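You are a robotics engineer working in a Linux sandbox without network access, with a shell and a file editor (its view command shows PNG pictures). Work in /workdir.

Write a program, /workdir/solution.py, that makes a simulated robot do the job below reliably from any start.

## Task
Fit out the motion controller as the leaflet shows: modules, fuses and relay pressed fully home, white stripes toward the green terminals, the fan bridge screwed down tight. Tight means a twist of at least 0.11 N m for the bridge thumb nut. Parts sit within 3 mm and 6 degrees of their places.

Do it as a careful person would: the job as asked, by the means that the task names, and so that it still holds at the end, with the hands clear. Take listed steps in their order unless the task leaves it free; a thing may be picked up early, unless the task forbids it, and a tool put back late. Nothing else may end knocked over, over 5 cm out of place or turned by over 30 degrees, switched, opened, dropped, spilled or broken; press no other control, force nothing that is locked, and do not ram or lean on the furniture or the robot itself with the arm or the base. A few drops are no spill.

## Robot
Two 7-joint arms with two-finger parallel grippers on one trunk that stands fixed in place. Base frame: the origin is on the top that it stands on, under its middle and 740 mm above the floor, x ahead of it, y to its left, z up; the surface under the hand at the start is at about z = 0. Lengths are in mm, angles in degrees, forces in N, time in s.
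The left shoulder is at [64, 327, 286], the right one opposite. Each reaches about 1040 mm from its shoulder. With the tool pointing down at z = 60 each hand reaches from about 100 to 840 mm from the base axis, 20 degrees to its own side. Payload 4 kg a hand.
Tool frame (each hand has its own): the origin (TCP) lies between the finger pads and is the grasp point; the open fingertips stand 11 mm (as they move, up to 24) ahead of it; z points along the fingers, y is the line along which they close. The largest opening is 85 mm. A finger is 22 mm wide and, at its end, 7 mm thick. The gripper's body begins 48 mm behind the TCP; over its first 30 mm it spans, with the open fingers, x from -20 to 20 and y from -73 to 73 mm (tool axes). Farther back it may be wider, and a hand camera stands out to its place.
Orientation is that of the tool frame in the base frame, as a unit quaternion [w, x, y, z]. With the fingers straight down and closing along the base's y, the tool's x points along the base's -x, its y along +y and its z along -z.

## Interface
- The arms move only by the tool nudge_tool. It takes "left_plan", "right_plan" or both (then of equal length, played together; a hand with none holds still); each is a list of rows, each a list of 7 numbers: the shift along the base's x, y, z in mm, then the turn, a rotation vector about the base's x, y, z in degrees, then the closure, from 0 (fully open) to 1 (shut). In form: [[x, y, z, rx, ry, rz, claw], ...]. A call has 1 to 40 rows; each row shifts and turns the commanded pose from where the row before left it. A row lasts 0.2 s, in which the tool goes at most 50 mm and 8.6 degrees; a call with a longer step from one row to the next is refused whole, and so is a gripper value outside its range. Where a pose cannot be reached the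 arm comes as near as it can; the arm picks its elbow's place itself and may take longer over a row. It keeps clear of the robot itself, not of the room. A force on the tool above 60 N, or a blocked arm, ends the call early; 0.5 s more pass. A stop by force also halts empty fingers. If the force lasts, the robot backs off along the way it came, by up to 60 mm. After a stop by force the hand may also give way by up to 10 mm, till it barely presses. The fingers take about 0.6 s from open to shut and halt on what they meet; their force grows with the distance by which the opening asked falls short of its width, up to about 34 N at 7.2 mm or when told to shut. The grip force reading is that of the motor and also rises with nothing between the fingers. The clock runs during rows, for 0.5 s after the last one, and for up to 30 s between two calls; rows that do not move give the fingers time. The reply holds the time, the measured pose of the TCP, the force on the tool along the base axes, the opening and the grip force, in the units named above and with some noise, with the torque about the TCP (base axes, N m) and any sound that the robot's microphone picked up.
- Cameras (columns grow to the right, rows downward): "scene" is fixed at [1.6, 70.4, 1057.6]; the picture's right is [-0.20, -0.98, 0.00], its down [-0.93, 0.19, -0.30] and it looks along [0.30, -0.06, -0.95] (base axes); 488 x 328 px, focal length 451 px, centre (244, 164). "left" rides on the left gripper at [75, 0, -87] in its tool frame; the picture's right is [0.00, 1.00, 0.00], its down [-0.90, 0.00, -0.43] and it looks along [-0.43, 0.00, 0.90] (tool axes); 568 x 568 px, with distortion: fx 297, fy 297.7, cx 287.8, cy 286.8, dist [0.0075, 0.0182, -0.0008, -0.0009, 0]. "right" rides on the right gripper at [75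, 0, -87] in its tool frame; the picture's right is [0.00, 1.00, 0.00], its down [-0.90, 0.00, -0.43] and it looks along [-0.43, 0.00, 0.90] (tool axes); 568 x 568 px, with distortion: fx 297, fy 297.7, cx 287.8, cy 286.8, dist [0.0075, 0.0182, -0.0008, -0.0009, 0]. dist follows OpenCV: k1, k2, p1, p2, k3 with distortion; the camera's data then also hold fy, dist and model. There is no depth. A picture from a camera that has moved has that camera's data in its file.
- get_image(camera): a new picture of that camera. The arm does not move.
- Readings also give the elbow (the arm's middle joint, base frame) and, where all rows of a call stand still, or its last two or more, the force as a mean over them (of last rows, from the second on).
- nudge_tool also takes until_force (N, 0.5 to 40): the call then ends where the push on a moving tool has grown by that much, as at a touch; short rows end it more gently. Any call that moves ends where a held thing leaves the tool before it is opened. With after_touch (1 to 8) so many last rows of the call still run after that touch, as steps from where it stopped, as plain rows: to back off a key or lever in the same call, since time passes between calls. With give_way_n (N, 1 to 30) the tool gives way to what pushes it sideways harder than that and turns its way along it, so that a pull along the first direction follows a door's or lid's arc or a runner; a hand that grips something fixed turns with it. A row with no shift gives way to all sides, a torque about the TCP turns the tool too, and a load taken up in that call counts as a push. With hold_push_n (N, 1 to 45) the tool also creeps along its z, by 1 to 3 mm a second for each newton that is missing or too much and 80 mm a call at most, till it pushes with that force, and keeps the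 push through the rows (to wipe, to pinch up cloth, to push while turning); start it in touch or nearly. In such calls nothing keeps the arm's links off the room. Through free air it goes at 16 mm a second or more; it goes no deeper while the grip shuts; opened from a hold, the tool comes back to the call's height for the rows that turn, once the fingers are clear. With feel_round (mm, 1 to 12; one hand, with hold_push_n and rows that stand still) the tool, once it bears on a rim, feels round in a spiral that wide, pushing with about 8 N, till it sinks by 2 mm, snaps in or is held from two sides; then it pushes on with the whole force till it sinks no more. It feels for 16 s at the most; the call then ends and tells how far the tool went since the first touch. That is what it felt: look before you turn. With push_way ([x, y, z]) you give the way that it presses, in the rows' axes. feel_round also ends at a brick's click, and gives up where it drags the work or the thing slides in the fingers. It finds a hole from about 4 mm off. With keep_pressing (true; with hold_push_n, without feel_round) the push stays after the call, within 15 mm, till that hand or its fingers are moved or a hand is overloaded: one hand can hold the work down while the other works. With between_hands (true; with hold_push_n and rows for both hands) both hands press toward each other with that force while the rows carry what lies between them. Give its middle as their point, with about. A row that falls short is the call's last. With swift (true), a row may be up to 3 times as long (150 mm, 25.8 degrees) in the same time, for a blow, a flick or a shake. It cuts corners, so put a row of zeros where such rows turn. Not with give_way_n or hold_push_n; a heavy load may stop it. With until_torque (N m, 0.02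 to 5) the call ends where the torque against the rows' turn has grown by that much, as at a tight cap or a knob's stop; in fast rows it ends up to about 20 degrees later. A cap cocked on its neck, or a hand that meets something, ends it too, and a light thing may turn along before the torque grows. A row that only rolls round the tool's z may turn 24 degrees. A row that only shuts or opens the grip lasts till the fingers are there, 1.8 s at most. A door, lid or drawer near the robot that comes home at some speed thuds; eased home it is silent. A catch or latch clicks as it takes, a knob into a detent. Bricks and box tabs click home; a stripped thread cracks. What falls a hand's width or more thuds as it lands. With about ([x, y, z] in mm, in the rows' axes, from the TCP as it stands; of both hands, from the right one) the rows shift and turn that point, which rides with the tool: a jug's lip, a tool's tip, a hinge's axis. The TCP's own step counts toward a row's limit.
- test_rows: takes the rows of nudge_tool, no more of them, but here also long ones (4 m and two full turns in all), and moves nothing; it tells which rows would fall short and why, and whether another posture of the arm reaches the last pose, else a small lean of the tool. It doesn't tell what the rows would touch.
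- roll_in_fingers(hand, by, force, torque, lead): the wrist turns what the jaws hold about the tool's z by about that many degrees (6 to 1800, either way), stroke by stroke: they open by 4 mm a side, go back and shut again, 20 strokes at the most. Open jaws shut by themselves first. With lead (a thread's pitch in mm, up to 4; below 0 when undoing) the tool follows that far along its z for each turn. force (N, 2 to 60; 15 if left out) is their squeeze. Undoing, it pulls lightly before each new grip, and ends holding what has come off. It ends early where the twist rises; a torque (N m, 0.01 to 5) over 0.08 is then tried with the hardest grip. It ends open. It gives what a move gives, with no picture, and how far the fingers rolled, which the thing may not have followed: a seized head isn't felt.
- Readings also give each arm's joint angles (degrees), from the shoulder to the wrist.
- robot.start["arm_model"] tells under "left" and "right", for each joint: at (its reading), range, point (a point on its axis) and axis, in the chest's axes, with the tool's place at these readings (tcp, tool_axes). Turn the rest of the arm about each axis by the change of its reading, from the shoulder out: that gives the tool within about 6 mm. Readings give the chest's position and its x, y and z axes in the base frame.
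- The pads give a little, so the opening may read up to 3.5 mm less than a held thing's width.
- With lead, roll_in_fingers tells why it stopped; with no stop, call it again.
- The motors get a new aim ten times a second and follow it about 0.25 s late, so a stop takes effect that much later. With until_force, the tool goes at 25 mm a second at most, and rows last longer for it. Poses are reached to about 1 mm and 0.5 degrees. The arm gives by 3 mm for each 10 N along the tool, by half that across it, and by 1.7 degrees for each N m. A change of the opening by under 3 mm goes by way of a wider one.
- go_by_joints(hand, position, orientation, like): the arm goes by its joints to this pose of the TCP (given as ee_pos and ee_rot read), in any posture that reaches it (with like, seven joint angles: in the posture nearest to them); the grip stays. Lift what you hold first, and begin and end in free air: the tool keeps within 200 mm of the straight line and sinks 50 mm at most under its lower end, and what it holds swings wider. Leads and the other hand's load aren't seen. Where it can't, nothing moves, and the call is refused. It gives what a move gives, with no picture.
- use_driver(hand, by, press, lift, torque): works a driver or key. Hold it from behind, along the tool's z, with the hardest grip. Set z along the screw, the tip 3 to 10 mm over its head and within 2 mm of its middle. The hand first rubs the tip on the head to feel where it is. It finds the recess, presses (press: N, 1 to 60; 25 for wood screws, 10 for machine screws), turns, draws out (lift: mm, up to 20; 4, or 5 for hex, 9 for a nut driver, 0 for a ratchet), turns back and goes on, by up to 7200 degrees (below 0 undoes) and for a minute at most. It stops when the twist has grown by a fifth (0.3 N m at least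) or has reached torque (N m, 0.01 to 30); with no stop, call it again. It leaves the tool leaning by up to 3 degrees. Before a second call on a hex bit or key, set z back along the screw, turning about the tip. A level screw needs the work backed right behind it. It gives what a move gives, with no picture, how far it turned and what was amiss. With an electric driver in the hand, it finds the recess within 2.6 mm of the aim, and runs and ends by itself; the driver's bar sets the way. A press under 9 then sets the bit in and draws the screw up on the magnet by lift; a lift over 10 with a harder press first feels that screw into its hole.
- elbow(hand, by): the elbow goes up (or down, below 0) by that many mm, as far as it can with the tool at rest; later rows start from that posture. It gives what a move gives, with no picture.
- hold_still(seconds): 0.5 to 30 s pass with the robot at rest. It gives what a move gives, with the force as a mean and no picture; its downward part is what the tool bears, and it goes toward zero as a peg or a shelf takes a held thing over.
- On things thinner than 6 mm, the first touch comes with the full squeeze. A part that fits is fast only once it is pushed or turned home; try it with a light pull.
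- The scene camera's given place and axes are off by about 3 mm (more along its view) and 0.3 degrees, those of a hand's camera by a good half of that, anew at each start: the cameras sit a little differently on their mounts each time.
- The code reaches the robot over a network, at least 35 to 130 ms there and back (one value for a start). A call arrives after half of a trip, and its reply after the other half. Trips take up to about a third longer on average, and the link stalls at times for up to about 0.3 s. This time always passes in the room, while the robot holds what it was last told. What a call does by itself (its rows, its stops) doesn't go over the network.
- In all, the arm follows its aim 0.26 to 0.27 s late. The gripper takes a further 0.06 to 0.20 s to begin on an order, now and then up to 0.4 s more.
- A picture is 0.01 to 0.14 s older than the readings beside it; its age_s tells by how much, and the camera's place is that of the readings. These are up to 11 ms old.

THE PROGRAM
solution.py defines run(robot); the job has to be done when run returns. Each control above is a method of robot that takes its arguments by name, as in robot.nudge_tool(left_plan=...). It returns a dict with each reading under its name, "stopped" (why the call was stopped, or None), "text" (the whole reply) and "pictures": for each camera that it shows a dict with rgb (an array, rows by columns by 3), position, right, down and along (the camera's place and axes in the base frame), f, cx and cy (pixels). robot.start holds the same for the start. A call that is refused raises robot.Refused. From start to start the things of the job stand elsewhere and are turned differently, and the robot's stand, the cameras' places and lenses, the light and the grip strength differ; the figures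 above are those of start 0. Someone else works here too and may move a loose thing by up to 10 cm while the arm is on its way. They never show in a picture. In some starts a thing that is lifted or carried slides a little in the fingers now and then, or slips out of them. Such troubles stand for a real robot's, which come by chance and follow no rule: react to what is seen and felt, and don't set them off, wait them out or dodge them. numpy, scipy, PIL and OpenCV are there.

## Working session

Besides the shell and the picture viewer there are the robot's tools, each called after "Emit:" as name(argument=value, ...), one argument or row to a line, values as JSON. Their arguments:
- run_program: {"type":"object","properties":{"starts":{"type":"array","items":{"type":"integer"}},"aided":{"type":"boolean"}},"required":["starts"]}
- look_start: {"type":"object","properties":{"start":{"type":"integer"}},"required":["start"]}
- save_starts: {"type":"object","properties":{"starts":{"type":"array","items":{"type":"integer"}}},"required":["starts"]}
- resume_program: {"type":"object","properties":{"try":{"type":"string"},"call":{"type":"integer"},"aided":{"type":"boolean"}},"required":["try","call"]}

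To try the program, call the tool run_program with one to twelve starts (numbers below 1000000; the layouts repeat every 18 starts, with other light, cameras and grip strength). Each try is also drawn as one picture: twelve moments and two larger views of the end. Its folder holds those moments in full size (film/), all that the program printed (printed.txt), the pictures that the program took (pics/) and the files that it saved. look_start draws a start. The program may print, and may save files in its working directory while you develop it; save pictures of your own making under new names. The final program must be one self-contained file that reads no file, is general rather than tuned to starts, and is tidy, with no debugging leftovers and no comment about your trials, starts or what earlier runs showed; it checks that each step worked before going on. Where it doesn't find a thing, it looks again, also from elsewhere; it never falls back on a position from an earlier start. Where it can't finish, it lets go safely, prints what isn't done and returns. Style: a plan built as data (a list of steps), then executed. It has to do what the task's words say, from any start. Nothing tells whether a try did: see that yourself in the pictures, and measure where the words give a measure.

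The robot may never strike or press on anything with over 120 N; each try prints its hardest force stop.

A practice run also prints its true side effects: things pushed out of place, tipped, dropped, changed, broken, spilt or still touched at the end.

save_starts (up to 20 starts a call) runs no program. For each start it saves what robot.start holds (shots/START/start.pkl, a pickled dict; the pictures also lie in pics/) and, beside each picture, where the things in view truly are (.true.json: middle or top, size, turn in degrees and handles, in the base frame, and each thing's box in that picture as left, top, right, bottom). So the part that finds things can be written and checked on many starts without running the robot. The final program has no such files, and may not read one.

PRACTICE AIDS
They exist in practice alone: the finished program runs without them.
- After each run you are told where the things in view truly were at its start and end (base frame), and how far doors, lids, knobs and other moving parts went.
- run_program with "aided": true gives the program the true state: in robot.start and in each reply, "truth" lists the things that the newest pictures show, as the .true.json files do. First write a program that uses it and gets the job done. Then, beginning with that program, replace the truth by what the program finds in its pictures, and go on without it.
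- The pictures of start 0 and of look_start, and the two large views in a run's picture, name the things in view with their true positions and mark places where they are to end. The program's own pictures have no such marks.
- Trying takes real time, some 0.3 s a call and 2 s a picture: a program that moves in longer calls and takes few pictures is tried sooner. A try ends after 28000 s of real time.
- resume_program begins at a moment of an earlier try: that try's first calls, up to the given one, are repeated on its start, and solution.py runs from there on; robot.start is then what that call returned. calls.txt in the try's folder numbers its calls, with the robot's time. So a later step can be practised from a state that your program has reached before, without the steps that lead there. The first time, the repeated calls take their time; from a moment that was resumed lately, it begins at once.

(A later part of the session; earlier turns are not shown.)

```bash
cd /workdir && tail -22 runs/033_start54/log.txt | cut -c1-200; awk 'length>125 {print FILENAME": "FNR": "$0}' src/*.py | cut -c1-175
```

```text
 835   1612    . nudge r  [198.7 -60.4 122.8] F [-0.3 -0.5 -0.5] w 84.7  
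 836   1612    . go_by r  [198.5 -59.3 122.8] F [ 0.5 -0.1  1.1] w 84.7  1s
 836   1612 glide True False [0.3 0.2] [ 37.6  20.1 -31.4 127.   17.4  36.9  68.4]
 837   1612 locate thumb nut q2.3 a0.88 [212.7  11.9  54.7] T0 yaw101 | err [-0.3 -0.1 -0.3] true T0 yaw77.0 2s
 837   1612 leg right last c14+1 tilts 0,0 w16-23 o29.0 grasp [-0.  -0.  29.9] 0s
 839   1618    . nudge r  [212.5  10.8 166.1] F [-0.9 -0.3  0.7] w 84.7  
 840   1619    . go_by r  [213.   12.  166.3] F [ 0.  -0.2  0. ] w 84.7  1s
 840   1619 glide True False [0.5 0.3] [ 60.6  19.4  -6.4 111.9   2.6  48.7 -27.7]
 841   1619 seen thumb nut [-0.1  0.  -0.   0.  -0.  -0.4] q2.2 a0.00
 842   1621    . nudge r  [212.3  11.4 166.6] F [ 1.  -0.1 -0.2] w 29.4  
 843   1622    . nudge r  [212.3   9.9 112.7] F [ 0.4 -0.1 -0.6] w 29.4  
 844   1624    . nudge r {'until_force': 4} [212.6  11.9  76.2] F [ 0.  -0.6  0. ] w 29.4  
 845   1626    . nudge r  [212.5  11.9  76.2] F [-0.8 -1.3  0.7] w 21.6  
 846   1627    . nudge r {'until_force': 4} [212.5  11.9  76.2] F [-0.3  0.2  0.3] w 21.6 ['stopped in row 2 (right hand): the force on the tool changed by as muc'] 
 846   1627 lowered [-0.4 -0.3  1. ]
 847   1669    . roll_ r {'by': 1300} [212.9  11.9  75. ] F [-0.7  0.1  0.5] w 33.5 ['fingers rolled: 475.0', 'strokes: 5', 'stopped: the twist at the wrist rose to the torque asked for'] 
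 847   1669 release [-0.7 -0.4 -0.7]
 848   1670    . nudge r  [212.8  11.9  74.9] F [-0.3 -0.4 -0.5] w 29.7  
 849   1672    . nudge r  [213.2  12.1 140.7] F [ 0.  -0.7  0. ] w 29.7  
 850   1673    . nudge r  [213.2  12.  140.6] F [ 0.1 -0.3  0. ] w 84.5  
 851   1673 board [ 0.7 -0.4  0. ] a0.90
 851   1673 seen thumb nut [ 0.1  0.2 -0.  -1.3 -0.4  0.3] q2.0 a0.00
src/a_geometry.py: 91:     """Poses 12 mm or 2.7 degrees apart on the straight line from start to end, spinning about the vertical the short or long way."""
src/b_arms.py: 130:         """How awkward postures are: BEYOND at the end of a joint's range, and more than that where the forearm has no room."""
src/c_shapes.py: 110: NUT = Shape(disc("hole", 5.4, -0.1, -0.05), disc("brass", 9, -0.05, 0.1), disc("blue", 13, 0.1, 4.4), disc("blue", 21.2, 4.4, 15.9),
src/c_shapes.py: 126: COLOUR_BARS = [Shape(block("white", 18.3, 3.7, 12.1, 12.15, (x, 8.3)), block("purple", 16.6, 2.2, 12.15, 12.2, (x, 8.3))) for x in AXES_X]
src/c_shapes.py: 132: HOLDERS = (((-34, 58), 48.7, 28.6), ((47, 58), 25.8, 23.5), ((-75.5, 0), 20, 21), ((-30, -3.5), 6, 19.5), ((21, -3.5), 19.5, 6),
src/c_shapes.py: 182:             rays = np.c_[(np.c_[chosen % size, chosen // size] - size / 2) / (distance * scale), np.ones(len(chosen))] @ axes.T
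src/d_vision.py: 12:         self.focal, self.middle = np.array([picture["f"], picture.get("fy", picture["f"])]), np.array([picture["cx"], picture["cy"]])
src/d_vision.py: 145:         colours = np.linalg.solve(A.T @ A + 0.3 * np.eye(len(paints)), A.T @ (self.image - rest).reshape(-1, 3) + 0.25 * paints)
src/d_vision.py: 161:         slope = [cv2.Sobel(self.drawn, -1, *d, ksize=3, scale=f / 8) for d, f in zip(((1, 0), (0, 1)), self.view.camera.focal)]
src/d_vision.py: 164:         rays, near, eye, error = cut(self.view.camera.rays, self.window)[use], self.nearness[use][:, None], self.view.eye, error[use]
src/d_vision.py: 216:     g = -H @ np.concatenate([(0, 0, T[2, 3], 0, 0, 0), *[offset_from(camera.mount, MOUNT, MOUNT[:3, 3]) for camera in cameras]])
src/d_vision.py: 220:         link[:, k:k + 6] = -np.block([[axes, -np.radians(1) * skew(about - view.eye[:3, 3]) @ axes], [np.zeros((3, 3)), axes]])
src/e_finding.py: 54:         self.maps = np.dstack([np.log(np.minimum(likeness(self.tone, PAINT_NAMES[paint]) / ground + 0.1, 15)) for paint in paints])
src/e_finding.py: 97:     return cv2.morphologyEx(mask.astype(np.uint8), operation, np.ones((2 * int(size / GRID_STEP / 2) + 1,) * 2, np.uint8)) > 0
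src/e_finding.py: 130:         """Bulky things are taken for leaflets that slope up away from the robot, the others to be as high as a hand is wide."""
src/e_finding.py: 170:     worth = {view: np.mean(view.sees(place + 0.6 * (ball - place))) / np.linalg.norm(view.eye[:3, 3] - place) for view in views}
src/e_finding.py: 174:     return [Evidence(view, window, np.unique(kind.shape.paints), near, 1 if reach < 60 else 2) for view, window in windows if window]
src/e_finding.py: 198:             steps = random.normal(0, stride, (len(axes), 6)) * ([1.5 + shape.radius / 10] * 3 + [0.25 - shape.radius / 1000] * 3)
src/e_finding.py: 241:         apart = all(np.linalg.norm((match.centre - other.centre)[:2]) > 0.7 * min(match.kind.shape.radius, other.kind.shape.radius)
src/e_finding.py: 270:             seen, drawn = (np.dstack(np.gradient(np.sqrt(np.abs(image)), axis=(0, 1))) * mask for image in (sketch.image, sketch.drawn))
src/e_finding.py: 298:         poses = [T @ turned_about(np.eye(4), RELAY_CASE.centre, way) for way in Rotation.create_group("O").as_rotvec(degrees=True)]
src/e_finding.py: 299:         poses = [other for other in poses if abs(carry(other, RELAY.corners)[:, 2].min() - carry(T, RELAY.corners)[:, 2].min()) < 1.5]
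src/e_finding.py: 313:     """The exact pose of a part near the believed one, or None. It rests on the ground, unless it clearly leans or stands higher."""
src/e_finding.py: 319:         guesses = [judge(evidences, kind, T) for T in search(evidences, kind, place, float(ground.under(place)), 600, 6 if small else 1)]
src/e_finding.py: 360:         total += (sketch.cover * sketch.free[..., None]).sum((0, 1)) * (sketch.paints == PAINT_NAMES.index("purple")) @ sketch.colours
src/f_world.py: 49:         return [(thing.kind.shape, thing.pose) for thing in self.things if not (thing is but or thing.kind.flat)] + self.on_board()[:1]
src/f_world.py: 75:             T = locate(views, thing.kind, thing.pose, self.shapes(thing), self.ground(), self.ground(BOARD_TOP + 1).grown(-2))
src/f_world.py: 85:                 thing.fetched, thing.mishaps, thing.foiled, thing.misses = before.fetched, before.mishaps, before.foiled, before.misses
src/f_world.py: 135:         bare = self.table.top & ~morph(self.table.covered, cv2.MORPH_OPEN, 12) & (self.relief(thing).grown(2).under(GRID) == 0)
src/g_routes.py: 39:                 patches = np.minimum(*[((margins > 0.5) & (side * aside > halves[:, None] - 0.35)) @ areas[faces] for side in (-1, 1)])
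src/g_routes.py: 45:                         rows += [(cost, 2 * family + k, tool * (sign, sign, 1, 1), 2 * half, span) for k, sign in enumerate((1, -1))]
src/g_routes.py: 55:         finger = np.broadcast_arrays(across * PAD_HALF_WIDTH, inner + out * (outer - inner), self.reaches[chosen, None] - back)
src/g_routes.py: 123:         return any(np.isfinite(self.costs(grasps, T, 2, np.isfinite(grasps.costs))).any() for T in self.kind.twins(self.seat))
src/g_routes.py: 144:         legs = [Leg(cost + self.strain(hand, tool), hand, T, T, inv(T) @ tool, (1, width + 2.5), width + 2 * self.play, routed=False)
src/g_routes.py: 168:                         (max(grasps.widths[k] - 4.5, 0.7), grasps.widths[k] + 2.5), grasps.spans[k] + 2 * self.play, stops == 0)
src/g_routes.py: 222:             self.strains[key] = hand.strain([raised(tool, RETREAT), tool]) + 25 * missed + 150 * (hand is self.thing.foiled) + 3 * hand.parked
src/h_hands.py: 92:         """Screws what is between the fingers onward and leaves them open. Tells how far, and whether the torque was reached."""
src/h_hands.py: 93:         reply = self.call(self.robot.roll_in_fingers, may_stop=True, hand=self.name, by=degrees, lead=lead, force=15, torque=torque)
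src/h_hands.py: 114:         """Whether arm and hand stay clear of things, and the hand near to the straight line, as the joints turn from start to end."""
src/h_hands.py: 168:         ways = [(cost + strain + 0.15 * np.abs(posture - self.joints).max() + (200 if self.claw == 1 else 15), course, posture)
src/h_hands.py: 185:         return next((course for _, course, how, go in sorted(ways, key=lambda way: way[0]) if go(course, room, load, how)), None)
src/i_looking.py: 47:             choices.append([(abs(more), [shift(x, hand.side * y, 240) @ turn(Z, hand.side * yaw + more) @ DOWN]) for more in (0, 25, -25)])
src/i_looking.py: 106:         hand = min(self.hands, key=lambda hand: np.mean([min(cost, 200) for cost, _ in points[hand][:12]] or 200) + 12 * hand.parked)
src/i_looking.py: 147:             T = refine(views, MARKS, T, np.multiply(doubt, (1, 1, 0.001, 0.001, 0.001, 0.55)), softens=(*softens, 1.2, 0.6, 0.6))
src/j_handling.py: 55:     """Slides a part down its studs to so far short of its seat. It feels round widely on their tips, narrowly on their shoulders."""
src/j_handling.py: 66:     """Puts a thumb nut on its thread and turns it tight. A twist that comes early counts only from a new grip on the stud."""
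src/j_handling.py: 111:         """The (cost, poses) by which the free hand's shut fingers come down aslant where they can best keep a tray from lifting."""
src/j_handling.py: 113:             to_edges = [np.r_[high[:2] - place[:2], high[:2] + place[:2]] for place in carry(inv(tray.pose), [hold.pose[:3, 3], spot])]
src/j_handling.py: 118:         ground, things, points = self.world.ground().grown(2), Room(self.world.relief()), np.vstack([BODY_POINTS, finger_points(0)])
src/j_handling.py: 120:         for yaw, (lean, roll) in itertools.product(range(-10, 191, 20), ((30, 90), (30, 270), (30, 180), (40, 180), (42, 0), (53, 0))):
src/j_handling.py: 252:         return [step for step in plan if not any(t.kind.name == step.part and step.home(self.world.board, t.pose) for t in fitted)]
src/k_plan.py: 42:     plugs += [("blue fuse", "15 A"), ("yellow fuse", "20 A"), ("relay", "relay"), ("radio", "radio"), ("processor", "processor")]
```

```bash
cd /workdir && cat src/b_arms.py src/d_vision.py; python3 -c "import black" ; python3 -c "import pyflakes"; python3 -c "import yapf"
```

```text
# ---------------------------------------------------------------- arms and what they must keep clear of

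FULL_OPENING = 85.0
NO_LOAD = np.zeros((1, 3))
BEYOND = 150


def tip_reach(opening):
    """How far the fingertips stand ahead of the TCP."""
    return float(np.interp(opening, (0, 10, 20, 30, 40, 60, 85), (24.2, 24.3, 24.0, 23.4, 22.4, 18.8, 11.0)))


def finger_boxes(opening):
    """Pads, finger backs and knuckles in the tool frame, as (low corner, high corner)."""
    tip, half = tip_reach(opening), opening / 2
    boxes = []
    for width, thick, back, front in ((11, 7.5, 18, 0), (11, 14, 38, 18), (18, 32, 62, 38)):
        boxes.append(((-width, half, tip - back), (width, half + thick, tip - front)))
        boxes.append(((-width, -half - thick, tip - back), (width, -half, tip - front)))
    return boxes


BODY_BOXES = (((-20, -73, -78), (20, 73, -40)), ((-42, -60, -140), (42, 60, -78)), ((40, -25, -125), (100, 25, -78)))
BODY_POINTS = np.vstack([box_points(*box, 12) for box in BODY_BOXES] + [box_points((-48, -48, -360), (48, 48, -140), 24)])


@cache
def finger_points(opening):
    return np.vstack([box_points(*box, 4 if k < 4 else 6) for k, box in enumerate(finger_boxes(opening))])


class Relief:
    """Height of whatever stands on the table, on a grid of 1 mm."""

    CORNER, SIZE = np.array([-150, -850]), (1000, 1700)

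    def __init__(self, heights=None):
        self.heights = np.zeros(self.SIZE, np.float32) if heights is None else heights

    def add(self, shape, T, below=np.inf):
        """Raises the outline of each of the shape's solids, or of those that end below a height, to its top."""
        for _, outline, *levels in (solid for solid in shape.solids if solid[3] < below):
            points = carry(T, [(*corner, level) for corner in outline for level in levels])
            hull = cv2.convexHull(np.round(points[:, 1::-1] - self.CORNER[::-1]).astype(np.int32))
            col, row, cols, rows = np.maximum(cv2.boundingRect(hull), 0)
            patch = self.heights[row:row + rows, col:col + cols]
            if patch.size:
                mask = cv2.fillConvexPoly(np.zeros(patch.shape, np.uint8), np.int32(hull - (col, row)), 1)
                np.maximum(patch, mask * np.float32(points[:, 2].max()), out=patch)

    def grown(self, margin):
        grow = cv2.dilate if margin > 0 else cv2.erode
        return Relief(grow(self.heights, np.ones((2 * abs(margin) + 1,) * 2, np.uint8)))

    def under(self, points):
        cells = np.clip(np.rint(points[..., :2] - self.CORNER).astype(int), 0, np.subtract(self.SIZE, 1))
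        return self.heights[cells[..., 0], cells[..., 1]]

    def clearance(self, points):
        return np.min(points[..., 2] - self.under(points), -1)


class Room:
    """What a hand keeps clear of: closely with its fingers, more widely with its body."""

    def __init__(self, relief, margin=2):
        self.tight, self.wide = relief.grown(margin), relief.grown(4 * margin)

    def cost(self, T, opening):
        """Grows as the hand comes near to things; infinite where it does not fit."""
        body = self.wide.clearance(carry(T, BODY_POINTS))
        fits = body > 4 and self.tight.clearance(carry(T, finger_points(round(opening)))) > 0
        return 120 / body if fits else np.inf

    def headrooms(self, T, load=NO_LOAD, floor=0):
        """The heights of points on the hand, open or shut, and on its load over what is under them, or over the floor."""
        points = carry(T, np.vstack([BODY_POINTS, finger_points(0)[::3], finger_points(85)[::3], load]))
        return points[:, 2] - np.maximum(self.wide.under(points), floor)

    def headroom(self, T, load=NO_LOAD, floor=0):
        return self.headrooms(T, load, floor).min()

    def lifts(self, path, load):
        """How far each pose of a path must be raised to pass over what is known, and over any part that may lie there."""
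        lacks = np.array([15 - self.headroom(T, load, 35) for T in path])
        apart = np.abs(np.arange(len(path))[:, None] - np.arange(len(path)))
        return np.maximum((lacks - 7 * np.maximum(apart - 2, 0)).max(1), 0)


class Arm:
    """Kinematics of one arm, taken as a ball shoulder, an elbow and a ball wrist."""

    SWIVELS, AXES = np.radians(np.arange(-60, 61, 10))[:, None], np.array([Z, Y, Z, Y, Z, Y, Z])

    def __init__(self, model, chest):
        self.limits = np.array(model["range"])
        points, axes = np.array(model["point"]) + chest, unit(np.array(model["axis"]))
        T, upright_points, upright_axes = np.eye(4), [], []
        for point, axis, reading in zip(points, axes, model["at"]):
            upright_points.append(carry(T, point))
            upright_axes.append(T[:3, :3] @ axis)
            T = T @ turned_about(np.eye(4), point, -reading * axis)
        tool = T @ pose(np.array(model["tcp"]) + chest, np.array(model["tool_axes"]).T)
        self.signs = np.sign(np.sum(upright_axes, 1))
        self.shoulder = np.append(upright_points[0][:2], upright_points[1][2])
        self.upper, self.fore, self.hand = np.diff([upright_points[k][2] for k in (1, 3, 5)] + [tool[2, 3]])
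        self.flange = np.round(tool[:3, :3])

    def links(self, joints):
        """For rows of joint angles: the axes of the links, and their far ends. Link 2 ends at the elbow, 3 at the wrist."""
        turns = Rotation.from_rotvec(((joints * self.signs)[..., None] * self.AXES).reshape(-1, 3), degrees=True).as_matrix()
        axes = np.stack(list(itertools.accumulate(turns.reshape(-1, 7, 3, 3).swapaxes(0, 1), np.matmul)), 1)
        lengths = np.array([0, 0, self.upper, self.fore, 0, 0, self.hand])
        return axes, self.shoulder + np.cumsum(axes[..., 2] * lengths[:, None], 1)

    def tools(self, joints):
        axes, ends = self.links(joints)
        return [pose(end, R @ self.flange) for R, end in zip(axes[:, 6], ends[:, 6])]

    def apart(self, ends):
        """The room that the forearm has beside the robot's mast, the other shoulder and what is on the table."""
        elbow, wrist = ends[:, 2], ends[:, 3]
        forearm = elbow + np.arange(5)[:, None, None] / 4 * (wrist - elbow)
        return np.min([np.hypot(forearm[..., 0], forearm[..., 1]).min(0) - 110, elbow[:, 2] - 250,
                       np.hypot(*(wrist[:, :2] - self.shoulder[:2] * (1, -1)).T) - 150], 0)

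    def strains(self, joints, ends):
        """How awkward postures are: BEYOND at the end of a joint's range, and more than that where the forearm has no room."""
        room = np.minimum(joints - self.limits[:, 0], self.limits[:, 1] - joints) * (1, 1, 1, 4, 1, 1, 1)
        apart, elbow, wrist = self.apart(ends), ends[:, 2] - self.shoulder, ends[:, 3] - self.shoulder
        room = np.min([room.min(1), 145 - np.abs(joints[:, 4]), apart / 3], 0)
        aside = np.abs(elbow[:, 0] * wrist[:, 1] - elbow[:, 1] * wrist[:, 0]) / np.hypot(wrist[:, 0], wrist[:, 1])
        strain = 2 * np.maximum(25 - room, 0) + 0.06 * aside + np.maximum(20 - np.abs(joints[:, 5]), 0)
        return np.where(room > 6, strain + 2 * np.maximum(42 - joints[:, 3], 0), BEYOND + np.maximum(-apart, 0))

    def postures(self, T):
        """Joint angles for each swivel of the elbow and each flip of shoulder and wrist that the arm can take."""
        line = T[:3, 3] - self.hand * T[:3, 2] - self.shoulder
        length = np.linalg.norm(line)
        cosine = (length ** 2 - self.upper ** 2 - self.fore ** 2) / (2 * self.upper * self.fore)
        if not -0.81 < cosine < 0.99:
            return np.zeros((0, 7))
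        bend, along = np.degrees(np.arccos(cosine)), line / length
        up = unit(Z - along * along[2])
        foot = (self.upper ** 2 - self.fore ** 2 + length ** 2) / (2 * length)
        out = np.cos(self.SWIVELS) * up + np.sin(self.SWIVELS) * np.cross(along, up)
        elbow = foot * along + np.sqrt(self.upper ** 2 - foot ** 2) * out
        hinge = unit(np.cross(elbow, line))
        shoulder = np.stack([np.cross(hinge, unit(elbow)), hinge, unit(elbow)], 2)
        wrist = (shoulder @ turn(Y, bend)[:3, :3]).transpose(0, 2, 1) @ T[:3, :3] @ self.flange.T
        joints = np.vstack([np.c_[a, np.full(len(a), bend), b] for a in self.ball(shoulder) for b in self.ball(wrist)])
        joints = (joints * self.signs + 180) % 360 - 180
        return joints[np.all((joints > self.limits[:, 0]) & (joints < self.limits[:, 1]), 1)]

    @staticmethod
    def ball(M):
        a = np.degrees(np.c_[np.arctan2(M[:, 1, 2], M[:, 0, 2]), np.arccos(np.clip(M[:, 2, 2], -1, 1)),
                             np.arctan2(M[:, 2, 1], -M[:, 2, 0])])
        return a, a * (1, -1, 1) + (180, 0, 180)

    def follow(self, joints, poses):
        """The postures that these come to as the tool goes through the poses, and the most strain on the way.

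        Like the robot, it turns the joints as little as it can.
        """
        worst, scale = np.zeros(len(joints)), 60
        for T in [*poses, None] if len(joints) else ():
            axes, ends = self.links(joints)
            worst = np.maximum(worst, self.strains(joints, ends))
            if T is not None:
                hinges = np.einsum("pkij,kj->pki", axes, self.AXES * self.signs[:, None])
                bases = np.concatenate([ends[:, :1], ends[:, :-1]], 1)
                J = np.dstack([np.cross(hinges, ends[:, 6:] - bases) / scale, hinges])
                twist = np.cross(axes[:, 6].swapaxes(1, 2), self.flange @ T[:3, :3].T).sum(1) / 2
                error = np.c_[(T[:3, 3] - ends[:, 6]) / scale, twist][..., None]
                steps = J @ np.linalg.solve(J.swapaxes(1, 2) @ J + 2e-3 * np.eye(6), error)
                joints = np.clip(joints + np.degrees(steps[..., 0]), *self.limits.T)
        return joints, worst

    def course(self, poses):
        """The postures at the first pose from which the tool can go on through the others, and their strains."""
        first = self.postures(poses[0])
        strains = self.follow(first, poses[1:])[1]
        return first[strains < BEYOND], strains[strains < BEYOND]


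# ---------------------------------------------------------------- pictures

MOUNT = pose((75, 0, -87), np.c_[Y, unit(np.array([-0.9026, 0, -0.4305])), unit(np.array([-0.4305, 0, 0.9026]))])


class Camera:
    """A hand's camera: its lens, its place on the tool, its colour cast and its blur."""

    def __init__(self, picture):
        self.focal, self.middle = np.array([picture["f"], picture.get("fy", picture["f"])]), np.array([picture["cx"], picture["cy"]])
        self.distortion = np.array(picture.get("dist", np.zeros(5)), float)
        self.size = picture["rgb"].shape[:2]
        matrix = np.array([[self.focal[0], 0, self.middle[0]], [0, self.focal[1], self.middle[1]], [0, 0, 1]])
        grid = np.indices(self.size)[::-1].reshape(2, -1).T.astype(np.float32)
        flat = cv2.undistortPoints(grid[:, None], matrix, self.distortion).reshape(*self.size, 2)
        self.rays = np.dstack([flat, np.ones(self.size, np.float32)])
        self.mount, self.gain, self.blur = MOUNT.copy(), np.full(3, 1 / 255), 0.8

    def balance(self, pictures):
        """Sets the gain so that the commonest colour, the table's, comes out as WOOD."""
        pixels = np.vstack([rgb[:self.size[0] // 2:4, ::4].reshape(-1, 3) for rgb in pictures]) + 1.0
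        pixels = pixels[(pixels[:, 0] > 1.1 * pixels[:, 2]) & (pixels[:, 0] > pixels[:, 1]) & (pixels[:, 1] > 40)]
        pixels = pixels[pixels[:, 1] > np.percentile(pixels[:, 1], 40)]
        self.gain = WOOD / np.median(pixels, 0)

    def project(self, points):
        flat = points[..., :2] / np.maximum(points[..., 2:], 1)
        x, y = np.clip(flat[..., 0], -2, 2), np.clip(flat[..., 1], -2, 2)
        k1, k2, p1, p2, k3 = self.distortion.tolist()
        r2 = np.minimum(x * x + y * y, 2)
        radial = 1 + r2 * (k1 + r2 * (k2 + r2 * k3))
        bend = np.stack([2 * p1 * x * y + p2 * (r2 + 2 * x * x), p1 * (r2 + 2 * y * y) + 2 * p2 * x * y], -1)
        return (flat * radial[..., None] + bend) * self.focal.astype(flat.dtype) + self.middle.astype(flat.dtype)


class View:
    """A picture with the pose of the tool that took it, and the nearness of whatever blocks the sight in it."""

    def __init__(self, camera, rgb, tool):
        self.camera, self.rgb, self.tool, self.whole = camera, rgb, tool, (0, 0, *camera.size[::-1])
        self.hidden = np.zeros(camera.size, np.float16)

    def behind(self, blockers):
        """The same view with these (shape, pose) blocking the sight as well."""
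        view = copy.copy(self)
        view.hidden = self.hidden.copy()
        for shape, T in blockers:
            window = self.window(carry(T, shape.corners), 2, 1)
            if window:
                nearness = cv2.dilate(self.draw(shape, T, window, 1)[1], np.ones((3, 3), np.uint8))
                np.maximum(cut(view.hidden, window), nearness, out=cut(view.hidden, window))
        return view

    @property
    def eye(self):
        return self.tool @ self.camera.mount

    def project(self, points):
        return self.camera.project(carry(inv(self.eye), points))

    def sees(self, points, border=0):
        points = carry(inv(self.eye), points)
        pixels = np.rint(self.camera.project(points)).astype(int)
        inside = np.clip(pixels, border, np.array(self.camera.size[::-1]) - 1 - border)
        free = self.hidden[inside[..., 1], inside[..., 0]] * points[..., 2] < 1
        return (inside == pixels).all(-1) & (points[..., 2] > 20) & free

    def window(self, points, margin, nearest=20):
        """Left, top, right and bottom of the part of the picture round the points, or None."""
        pixels = self.project(points)
        low = np.maximum(np.floor(pixels.min(0)) - margin, 0).astype(int)
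        high = np.minimum(np.ceil(pixels.max(0)) + margin + 1, self.camera.size[::-1]).astype(int)
        ahead = carry(inv(self.eye), points)[:, 2].min() > nearest
        return (*low, *high) if ahead and np.all(high - low > margin + 4) else None

    def crop(self, window):
        return (cut(self.rgb, window) * self.camera.gain).astype(np.float32)

    def draw(self, shape, T, window, fine):
        """Faces of a shape, drawn so many times finer than the pixels, and their nearness at the pixels."""
        local = inv(T) @ self.eye
        points = carry(inv(local), shape.corners)
        size = ((window[3] - window[1]) * fine, (window[2] - window[0]) * fine)
        if points[:, 2].min() < 1:
            return np.zeros(size, np.uint16), np.zeros((size[0] // fine, size[1] // fine), np.float32)
        faces = shape.draw(local[:3, 3], (self.camera.project(points) - window[:2] + 0.5) * fine - 0.5, size)
        rays = cut(self.camera.rays, window) @ local[:3, :3].T
        return faces, shape.nearness(local[:3, 3], rays, faces[fine // 2::fine, fine // 2::fine])


def cut(image, window):
    return image[window[1]:window[3], window[0]:window[2]]


def smooth(image, sigma):
    return cv2.GaussianBlur(image, (0, 0), sigma).reshape(image.shape) if sigma > 0.05 else image


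def fill_in(image, known):
    """The image with its unknown pixels filled from the known ones round them."""
    both = np.dstack([image * known[..., None], known]).astype(np.float32)
    both = smooth(both, 1.2) + 1e-2 * smooth(both, 3) + 1e-4 * cv2.blur(both, (31, 31)) + 1e-7 * both.mean((0, 1))
    return both[..., :3] / (both[..., 3:] + 1e-12)


class Sketch:
    """A shape drawn over a picture, its faces coloured as the picture has them."""

    def __init__(self, view, shape, T, soften=0.5, window=None):
        sigma = np.hypot(view.camera.blur, soften)
        self.view, self.shape, self.T = view, shape, T
        self.window = window or view.window(carry(T, shape.corners), int(3 * sigma) + 4)
        if self.window is None:
            return
        rows, cols = self.window[3] - self.window[1], self.window[2] - self.window[0]
        fine = 4 if rows * cols < 12000 else 2
        faces, nearness = view.draw(shape, T, self.window, fine)
        shades = np.append(0, shape.shades + 1)[faces]
        count = len(shape.paints) + 1
        pixel = (np.arange(rows * fine) // fine * cols)[:, None] + np.arange(cols * fine) // fine
        cover = np.bincount((pixel * count + shades).ravel(), minlength=rows * cols * count).reshape(rows, cols, count)
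        used = np.flatnonzero(cover[..., 1:].any((0, 1)))
        if not len(used):
            self.window = None
            return
        self.cover, self.paints = smooth(cover[..., used + 1].astype(np.float32) / fine ** 2, sigma), shape.paints[used]
        self.inside = self.cover.sum(2)
        reach = np.ones((2 * int(1.5 * sigma) + 3,) * 2, np.uint8)
        self.nearness = np.where(nearness > 0, cv2.dilate(nearness, np.ones((3, 3), np.uint8)), cv2.dilate(nearness, reach))
        behind = np.where(self.nearness > 0, self.nearness, nearness.max())
        self.free = (cut(view.hidden, self.window) < behind).astype(np.float32)
        if not self.free.all():
            self.free = cv2.erode(self.free, np.ones((2 * int(sigma) + 1,) * 2, np.uint8))
        self.image = smooth(view.crop(self.window), soften)

    def colour(self, behind=None, strict=False):
        """Colours the faces; strict keeps them to their paints. Returns how each pixel differs."""
        if behind is None:
            behind = fill_in(self.image, (self.inside < 0.03) * self.free)
        rest = (1 - self.inside)[..., None] * behind
        A = (self.cover * self.free[..., None]).reshape(-1, len(self.paints))
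        paints = PAINT_COLOURS[self.paints]
        colours = np.linalg.solve(A.T @ A + 0.3 * np.eye(len(paints)), A.T @ (self.image - rest).reshape(-1, 3) + 0.25 * paints)
        if strict:
            light = np.clip(np.sum(colours * paints, 1) / np.sum(paints ** 2, 1), 0.35, 1.7)
            light = np.maximum(light, np.where(self.paints == PAINT_NAMES.index("white"), 0.55, 0))[:, None]
            colours = light * paints + np.clip(colours - light * paints, -0.04, 0.04)
        self.colours = colours
        self.drawn = (self.cover @ colours.astype(np.float32) + rest).astype(np.float32)
        return self.image - self.drawn

    def equations(self, about, strict=False):
        """Normal equations for a small shift (mm) and turn (degrees) of the shape about a point."""
        error = self.colour(strict=strict)
        use = (self.nearness > 0) & (self.free > 0)
        if use.sum() < 20:
            return np.zeros((6, 6)), np.zeros(6)
        noise = max(np.median(np.sum(error[use] ** 2, 1)), 0.02 ** 2)
        slope = [cv2.Sobel(self.drawn, -1, *d, ksize=3, scale=f / 8) for d, f in zip(((1, 0), (0, 1)), self.view.camera.focal)]
        use &= (np.abs(slope[0]) + np.abs(slope[1])) @ np.ones(3, np.float32) > 0.5
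        slope = [part[use] for part in slope]
        rays, near, eye, error = cut(self.view.camera.rays, self.window)[use], self.nearness[use][:, None], self.view.eye, error[use]
        arm = carry(eye, rays / near) - about
        J = 0
        for axis in (0, 1):
            push = (eye[:3, axis] - rays[:, axis:axis + 1] * eye[:3, 2]) * near
            J = J - slope[axis][:, :, None] * np.c_[push, np.cross(arm, push) * np.radians(1)][:, None]
        weight = 1 / (noise + np.sum(error ** 2, 1) / 3) / 30
        weighted = (J * weight[:, None, None]).reshape(-1, 6)
        return weighted.T @ J.reshape(-1, 6), weighted.T @ error.ravel()


def nudged(T, about, step):
    return shift(*step[:3]) @ turned_about(T, about, step[3:])


def offset_from(T, reference, about):
    """The shift and turn about a point that take the reference to T."""
    change = T @ inv(reference)
    return np.r_[carry(change, about) - about, rotvec(change[:3, :3])]


LOOSE = (10, 10, 10, 20, 20, 20)
LEVEL = (10, 10, 10, 0.001, 0.001, 20)
FLAT = (10, 10, 0.001, 0.001, 0.001, 20)


def refine(views, shapes, T, spread=LOOSE, frame=np.eye(4), softens=(2, 2, 1.2, 1.2, 0.6, 0.6, 0.6), strict=False):
    """Fits the shapes' common pose to the views. Spread is the doubt about T along and about the frame's axes."""
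    start, axes = T, np.kron(np.eye(2), frame[:3, :3])
    prior = axes @ np.diag(np.asarray(spread, float) ** -2) @ axes.T
    centre = np.mean([shape.centre for shape in shapes], 0)
    for soften in softens:
        about = carry(T, centre)
        H, g = prior.copy(), -prior @ offset_from(T, start, carry(start, centre))
        for view, shape in itertools.product(views, shapes):
            sketch = Sketch(view, shape, T, soften)
            if sketch.window:
                more = sketch.equations(about, strict)
                H, g = H + more[0], g + more[1]
        step = np.linalg.solve(H, g)
        T = nudged(T, about, 1.2 * step / max(1, np.linalg.norm(step / (3, 3, 3, 10, 10, 10))))
    return T


def skew(v):
    return np.cross(np.eye(3), v)


def calibration_step(views, cameras, shapes, T, soften):
    """The small shifts and turns of the board, and of each camera on its mount, that fit the views better."""
    spread = np.r_[(20, 20, 0.3, 0.01, 0.01, 20), np.tile((2, 2, 2, 0.4, 0.4, 0.4), len(cameras))]
    about, H = T[:3, 3], np.diag(spread ** -2.0)
    g = -H @ np.concatenate([(0, 0, T[2, 3], 0, 0, 0), *[offset_from(camera.mount, MOUNT, MOUNT[:3, 3]) for camera in cameras]])
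    for view in views:
        link, axes, k = np.zeros((6, len(spread))), view.tool[:3, :3], 6 + 6 * cameras.index(view.camera)
        link[:, :6] = np.eye(6)
        link[:, k:k + 6] = -np.block([[axes, -np.radians(1) * skew(about - view.eye[:3, 3]) @ axes], [np.zeros((3, 3)), axes]])
        A, b = np.zeros((6, 6)), np.zeros(6)
        for sketch in (Sketch(view, shape, T, soften) for shape in shapes):
            if sketch.window:
                more = sketch.equations(about)
                A, b = A + more[0], b + more[1]
        doubt = np.linalg.inv(np.eye(6) + A @ np.diag(np.square((0.1, 0.1, 0.1, 0.04, 0.04, 0.04))))
        H, g = H + link.T @ doubt @ A @ link, g + link.T @ doubt @ b
    return np.linalg.solve(H, g).reshape(-1, 6)


def calibrate(views, shapes, T):
    """Fits the board's pose on the table together with the mounts of the cameras that took the views."""
    cameras = list(dict.fromkeys(view.camera for view in views))
    for soften, momentum in ((3.5, 0.65), (2, 0.45), (1.2, 0.2), (0.6, 0.2)):
        steps = 0
        for _ in range(25):
            steps = momentum * steps + 1.3 * calibration_step(views, cameras, shapes, T, soften)
            T = nudged(T, T[:3, 3], steps[0] * (1, 1, 1, 0, 0, 1))
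            for camera, step in zip(cameras, steps[1:]):
                camera.mount = nudged(camera.mount, camera.mount[:3, 3], step)
            if np.abs(steps * (1, 1, 1, 3, 3, 3)).max() < 0.06 + 0.04 * soften:
                break
    return T


def judge_blur(views, shapes, T):
    """Sets each camera's blur to the one with which the shapes match best."""
    for camera in dict.fromkeys(view.camera for view in views):
        errors = {}
        for camera.blur in (0.4, 0.7, 1.0, 1.4, 1.9):
            sketches = [Sketch(view, shape, T, window=view.window(carry(T, shape.corners), 8))
                        for view in views if view.camera is camera for shape in shapes]
            errors[camera.blur] = sum(np.sum(np.abs(s.colour(strict=True)).sum(2) * s.free) for s in sketches if s.window)
        camera.blur = min(errors, key=errors.get)Traceback (most recent call last):
  File "<string>", line 1, in <module>
    import black
ModuleNotFoundError: No module named 'black'
Traceback (most recent call last):
  File "<string>", line 1, in <module>
    import pyflakes
ModuleNotFoundError: No module named 'pyflakes'
Traceback (most recent call last):
  File "<string>", line 1, in <module>
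    import yapf
ModuleNotFoundError: No module named 'yapf'
```

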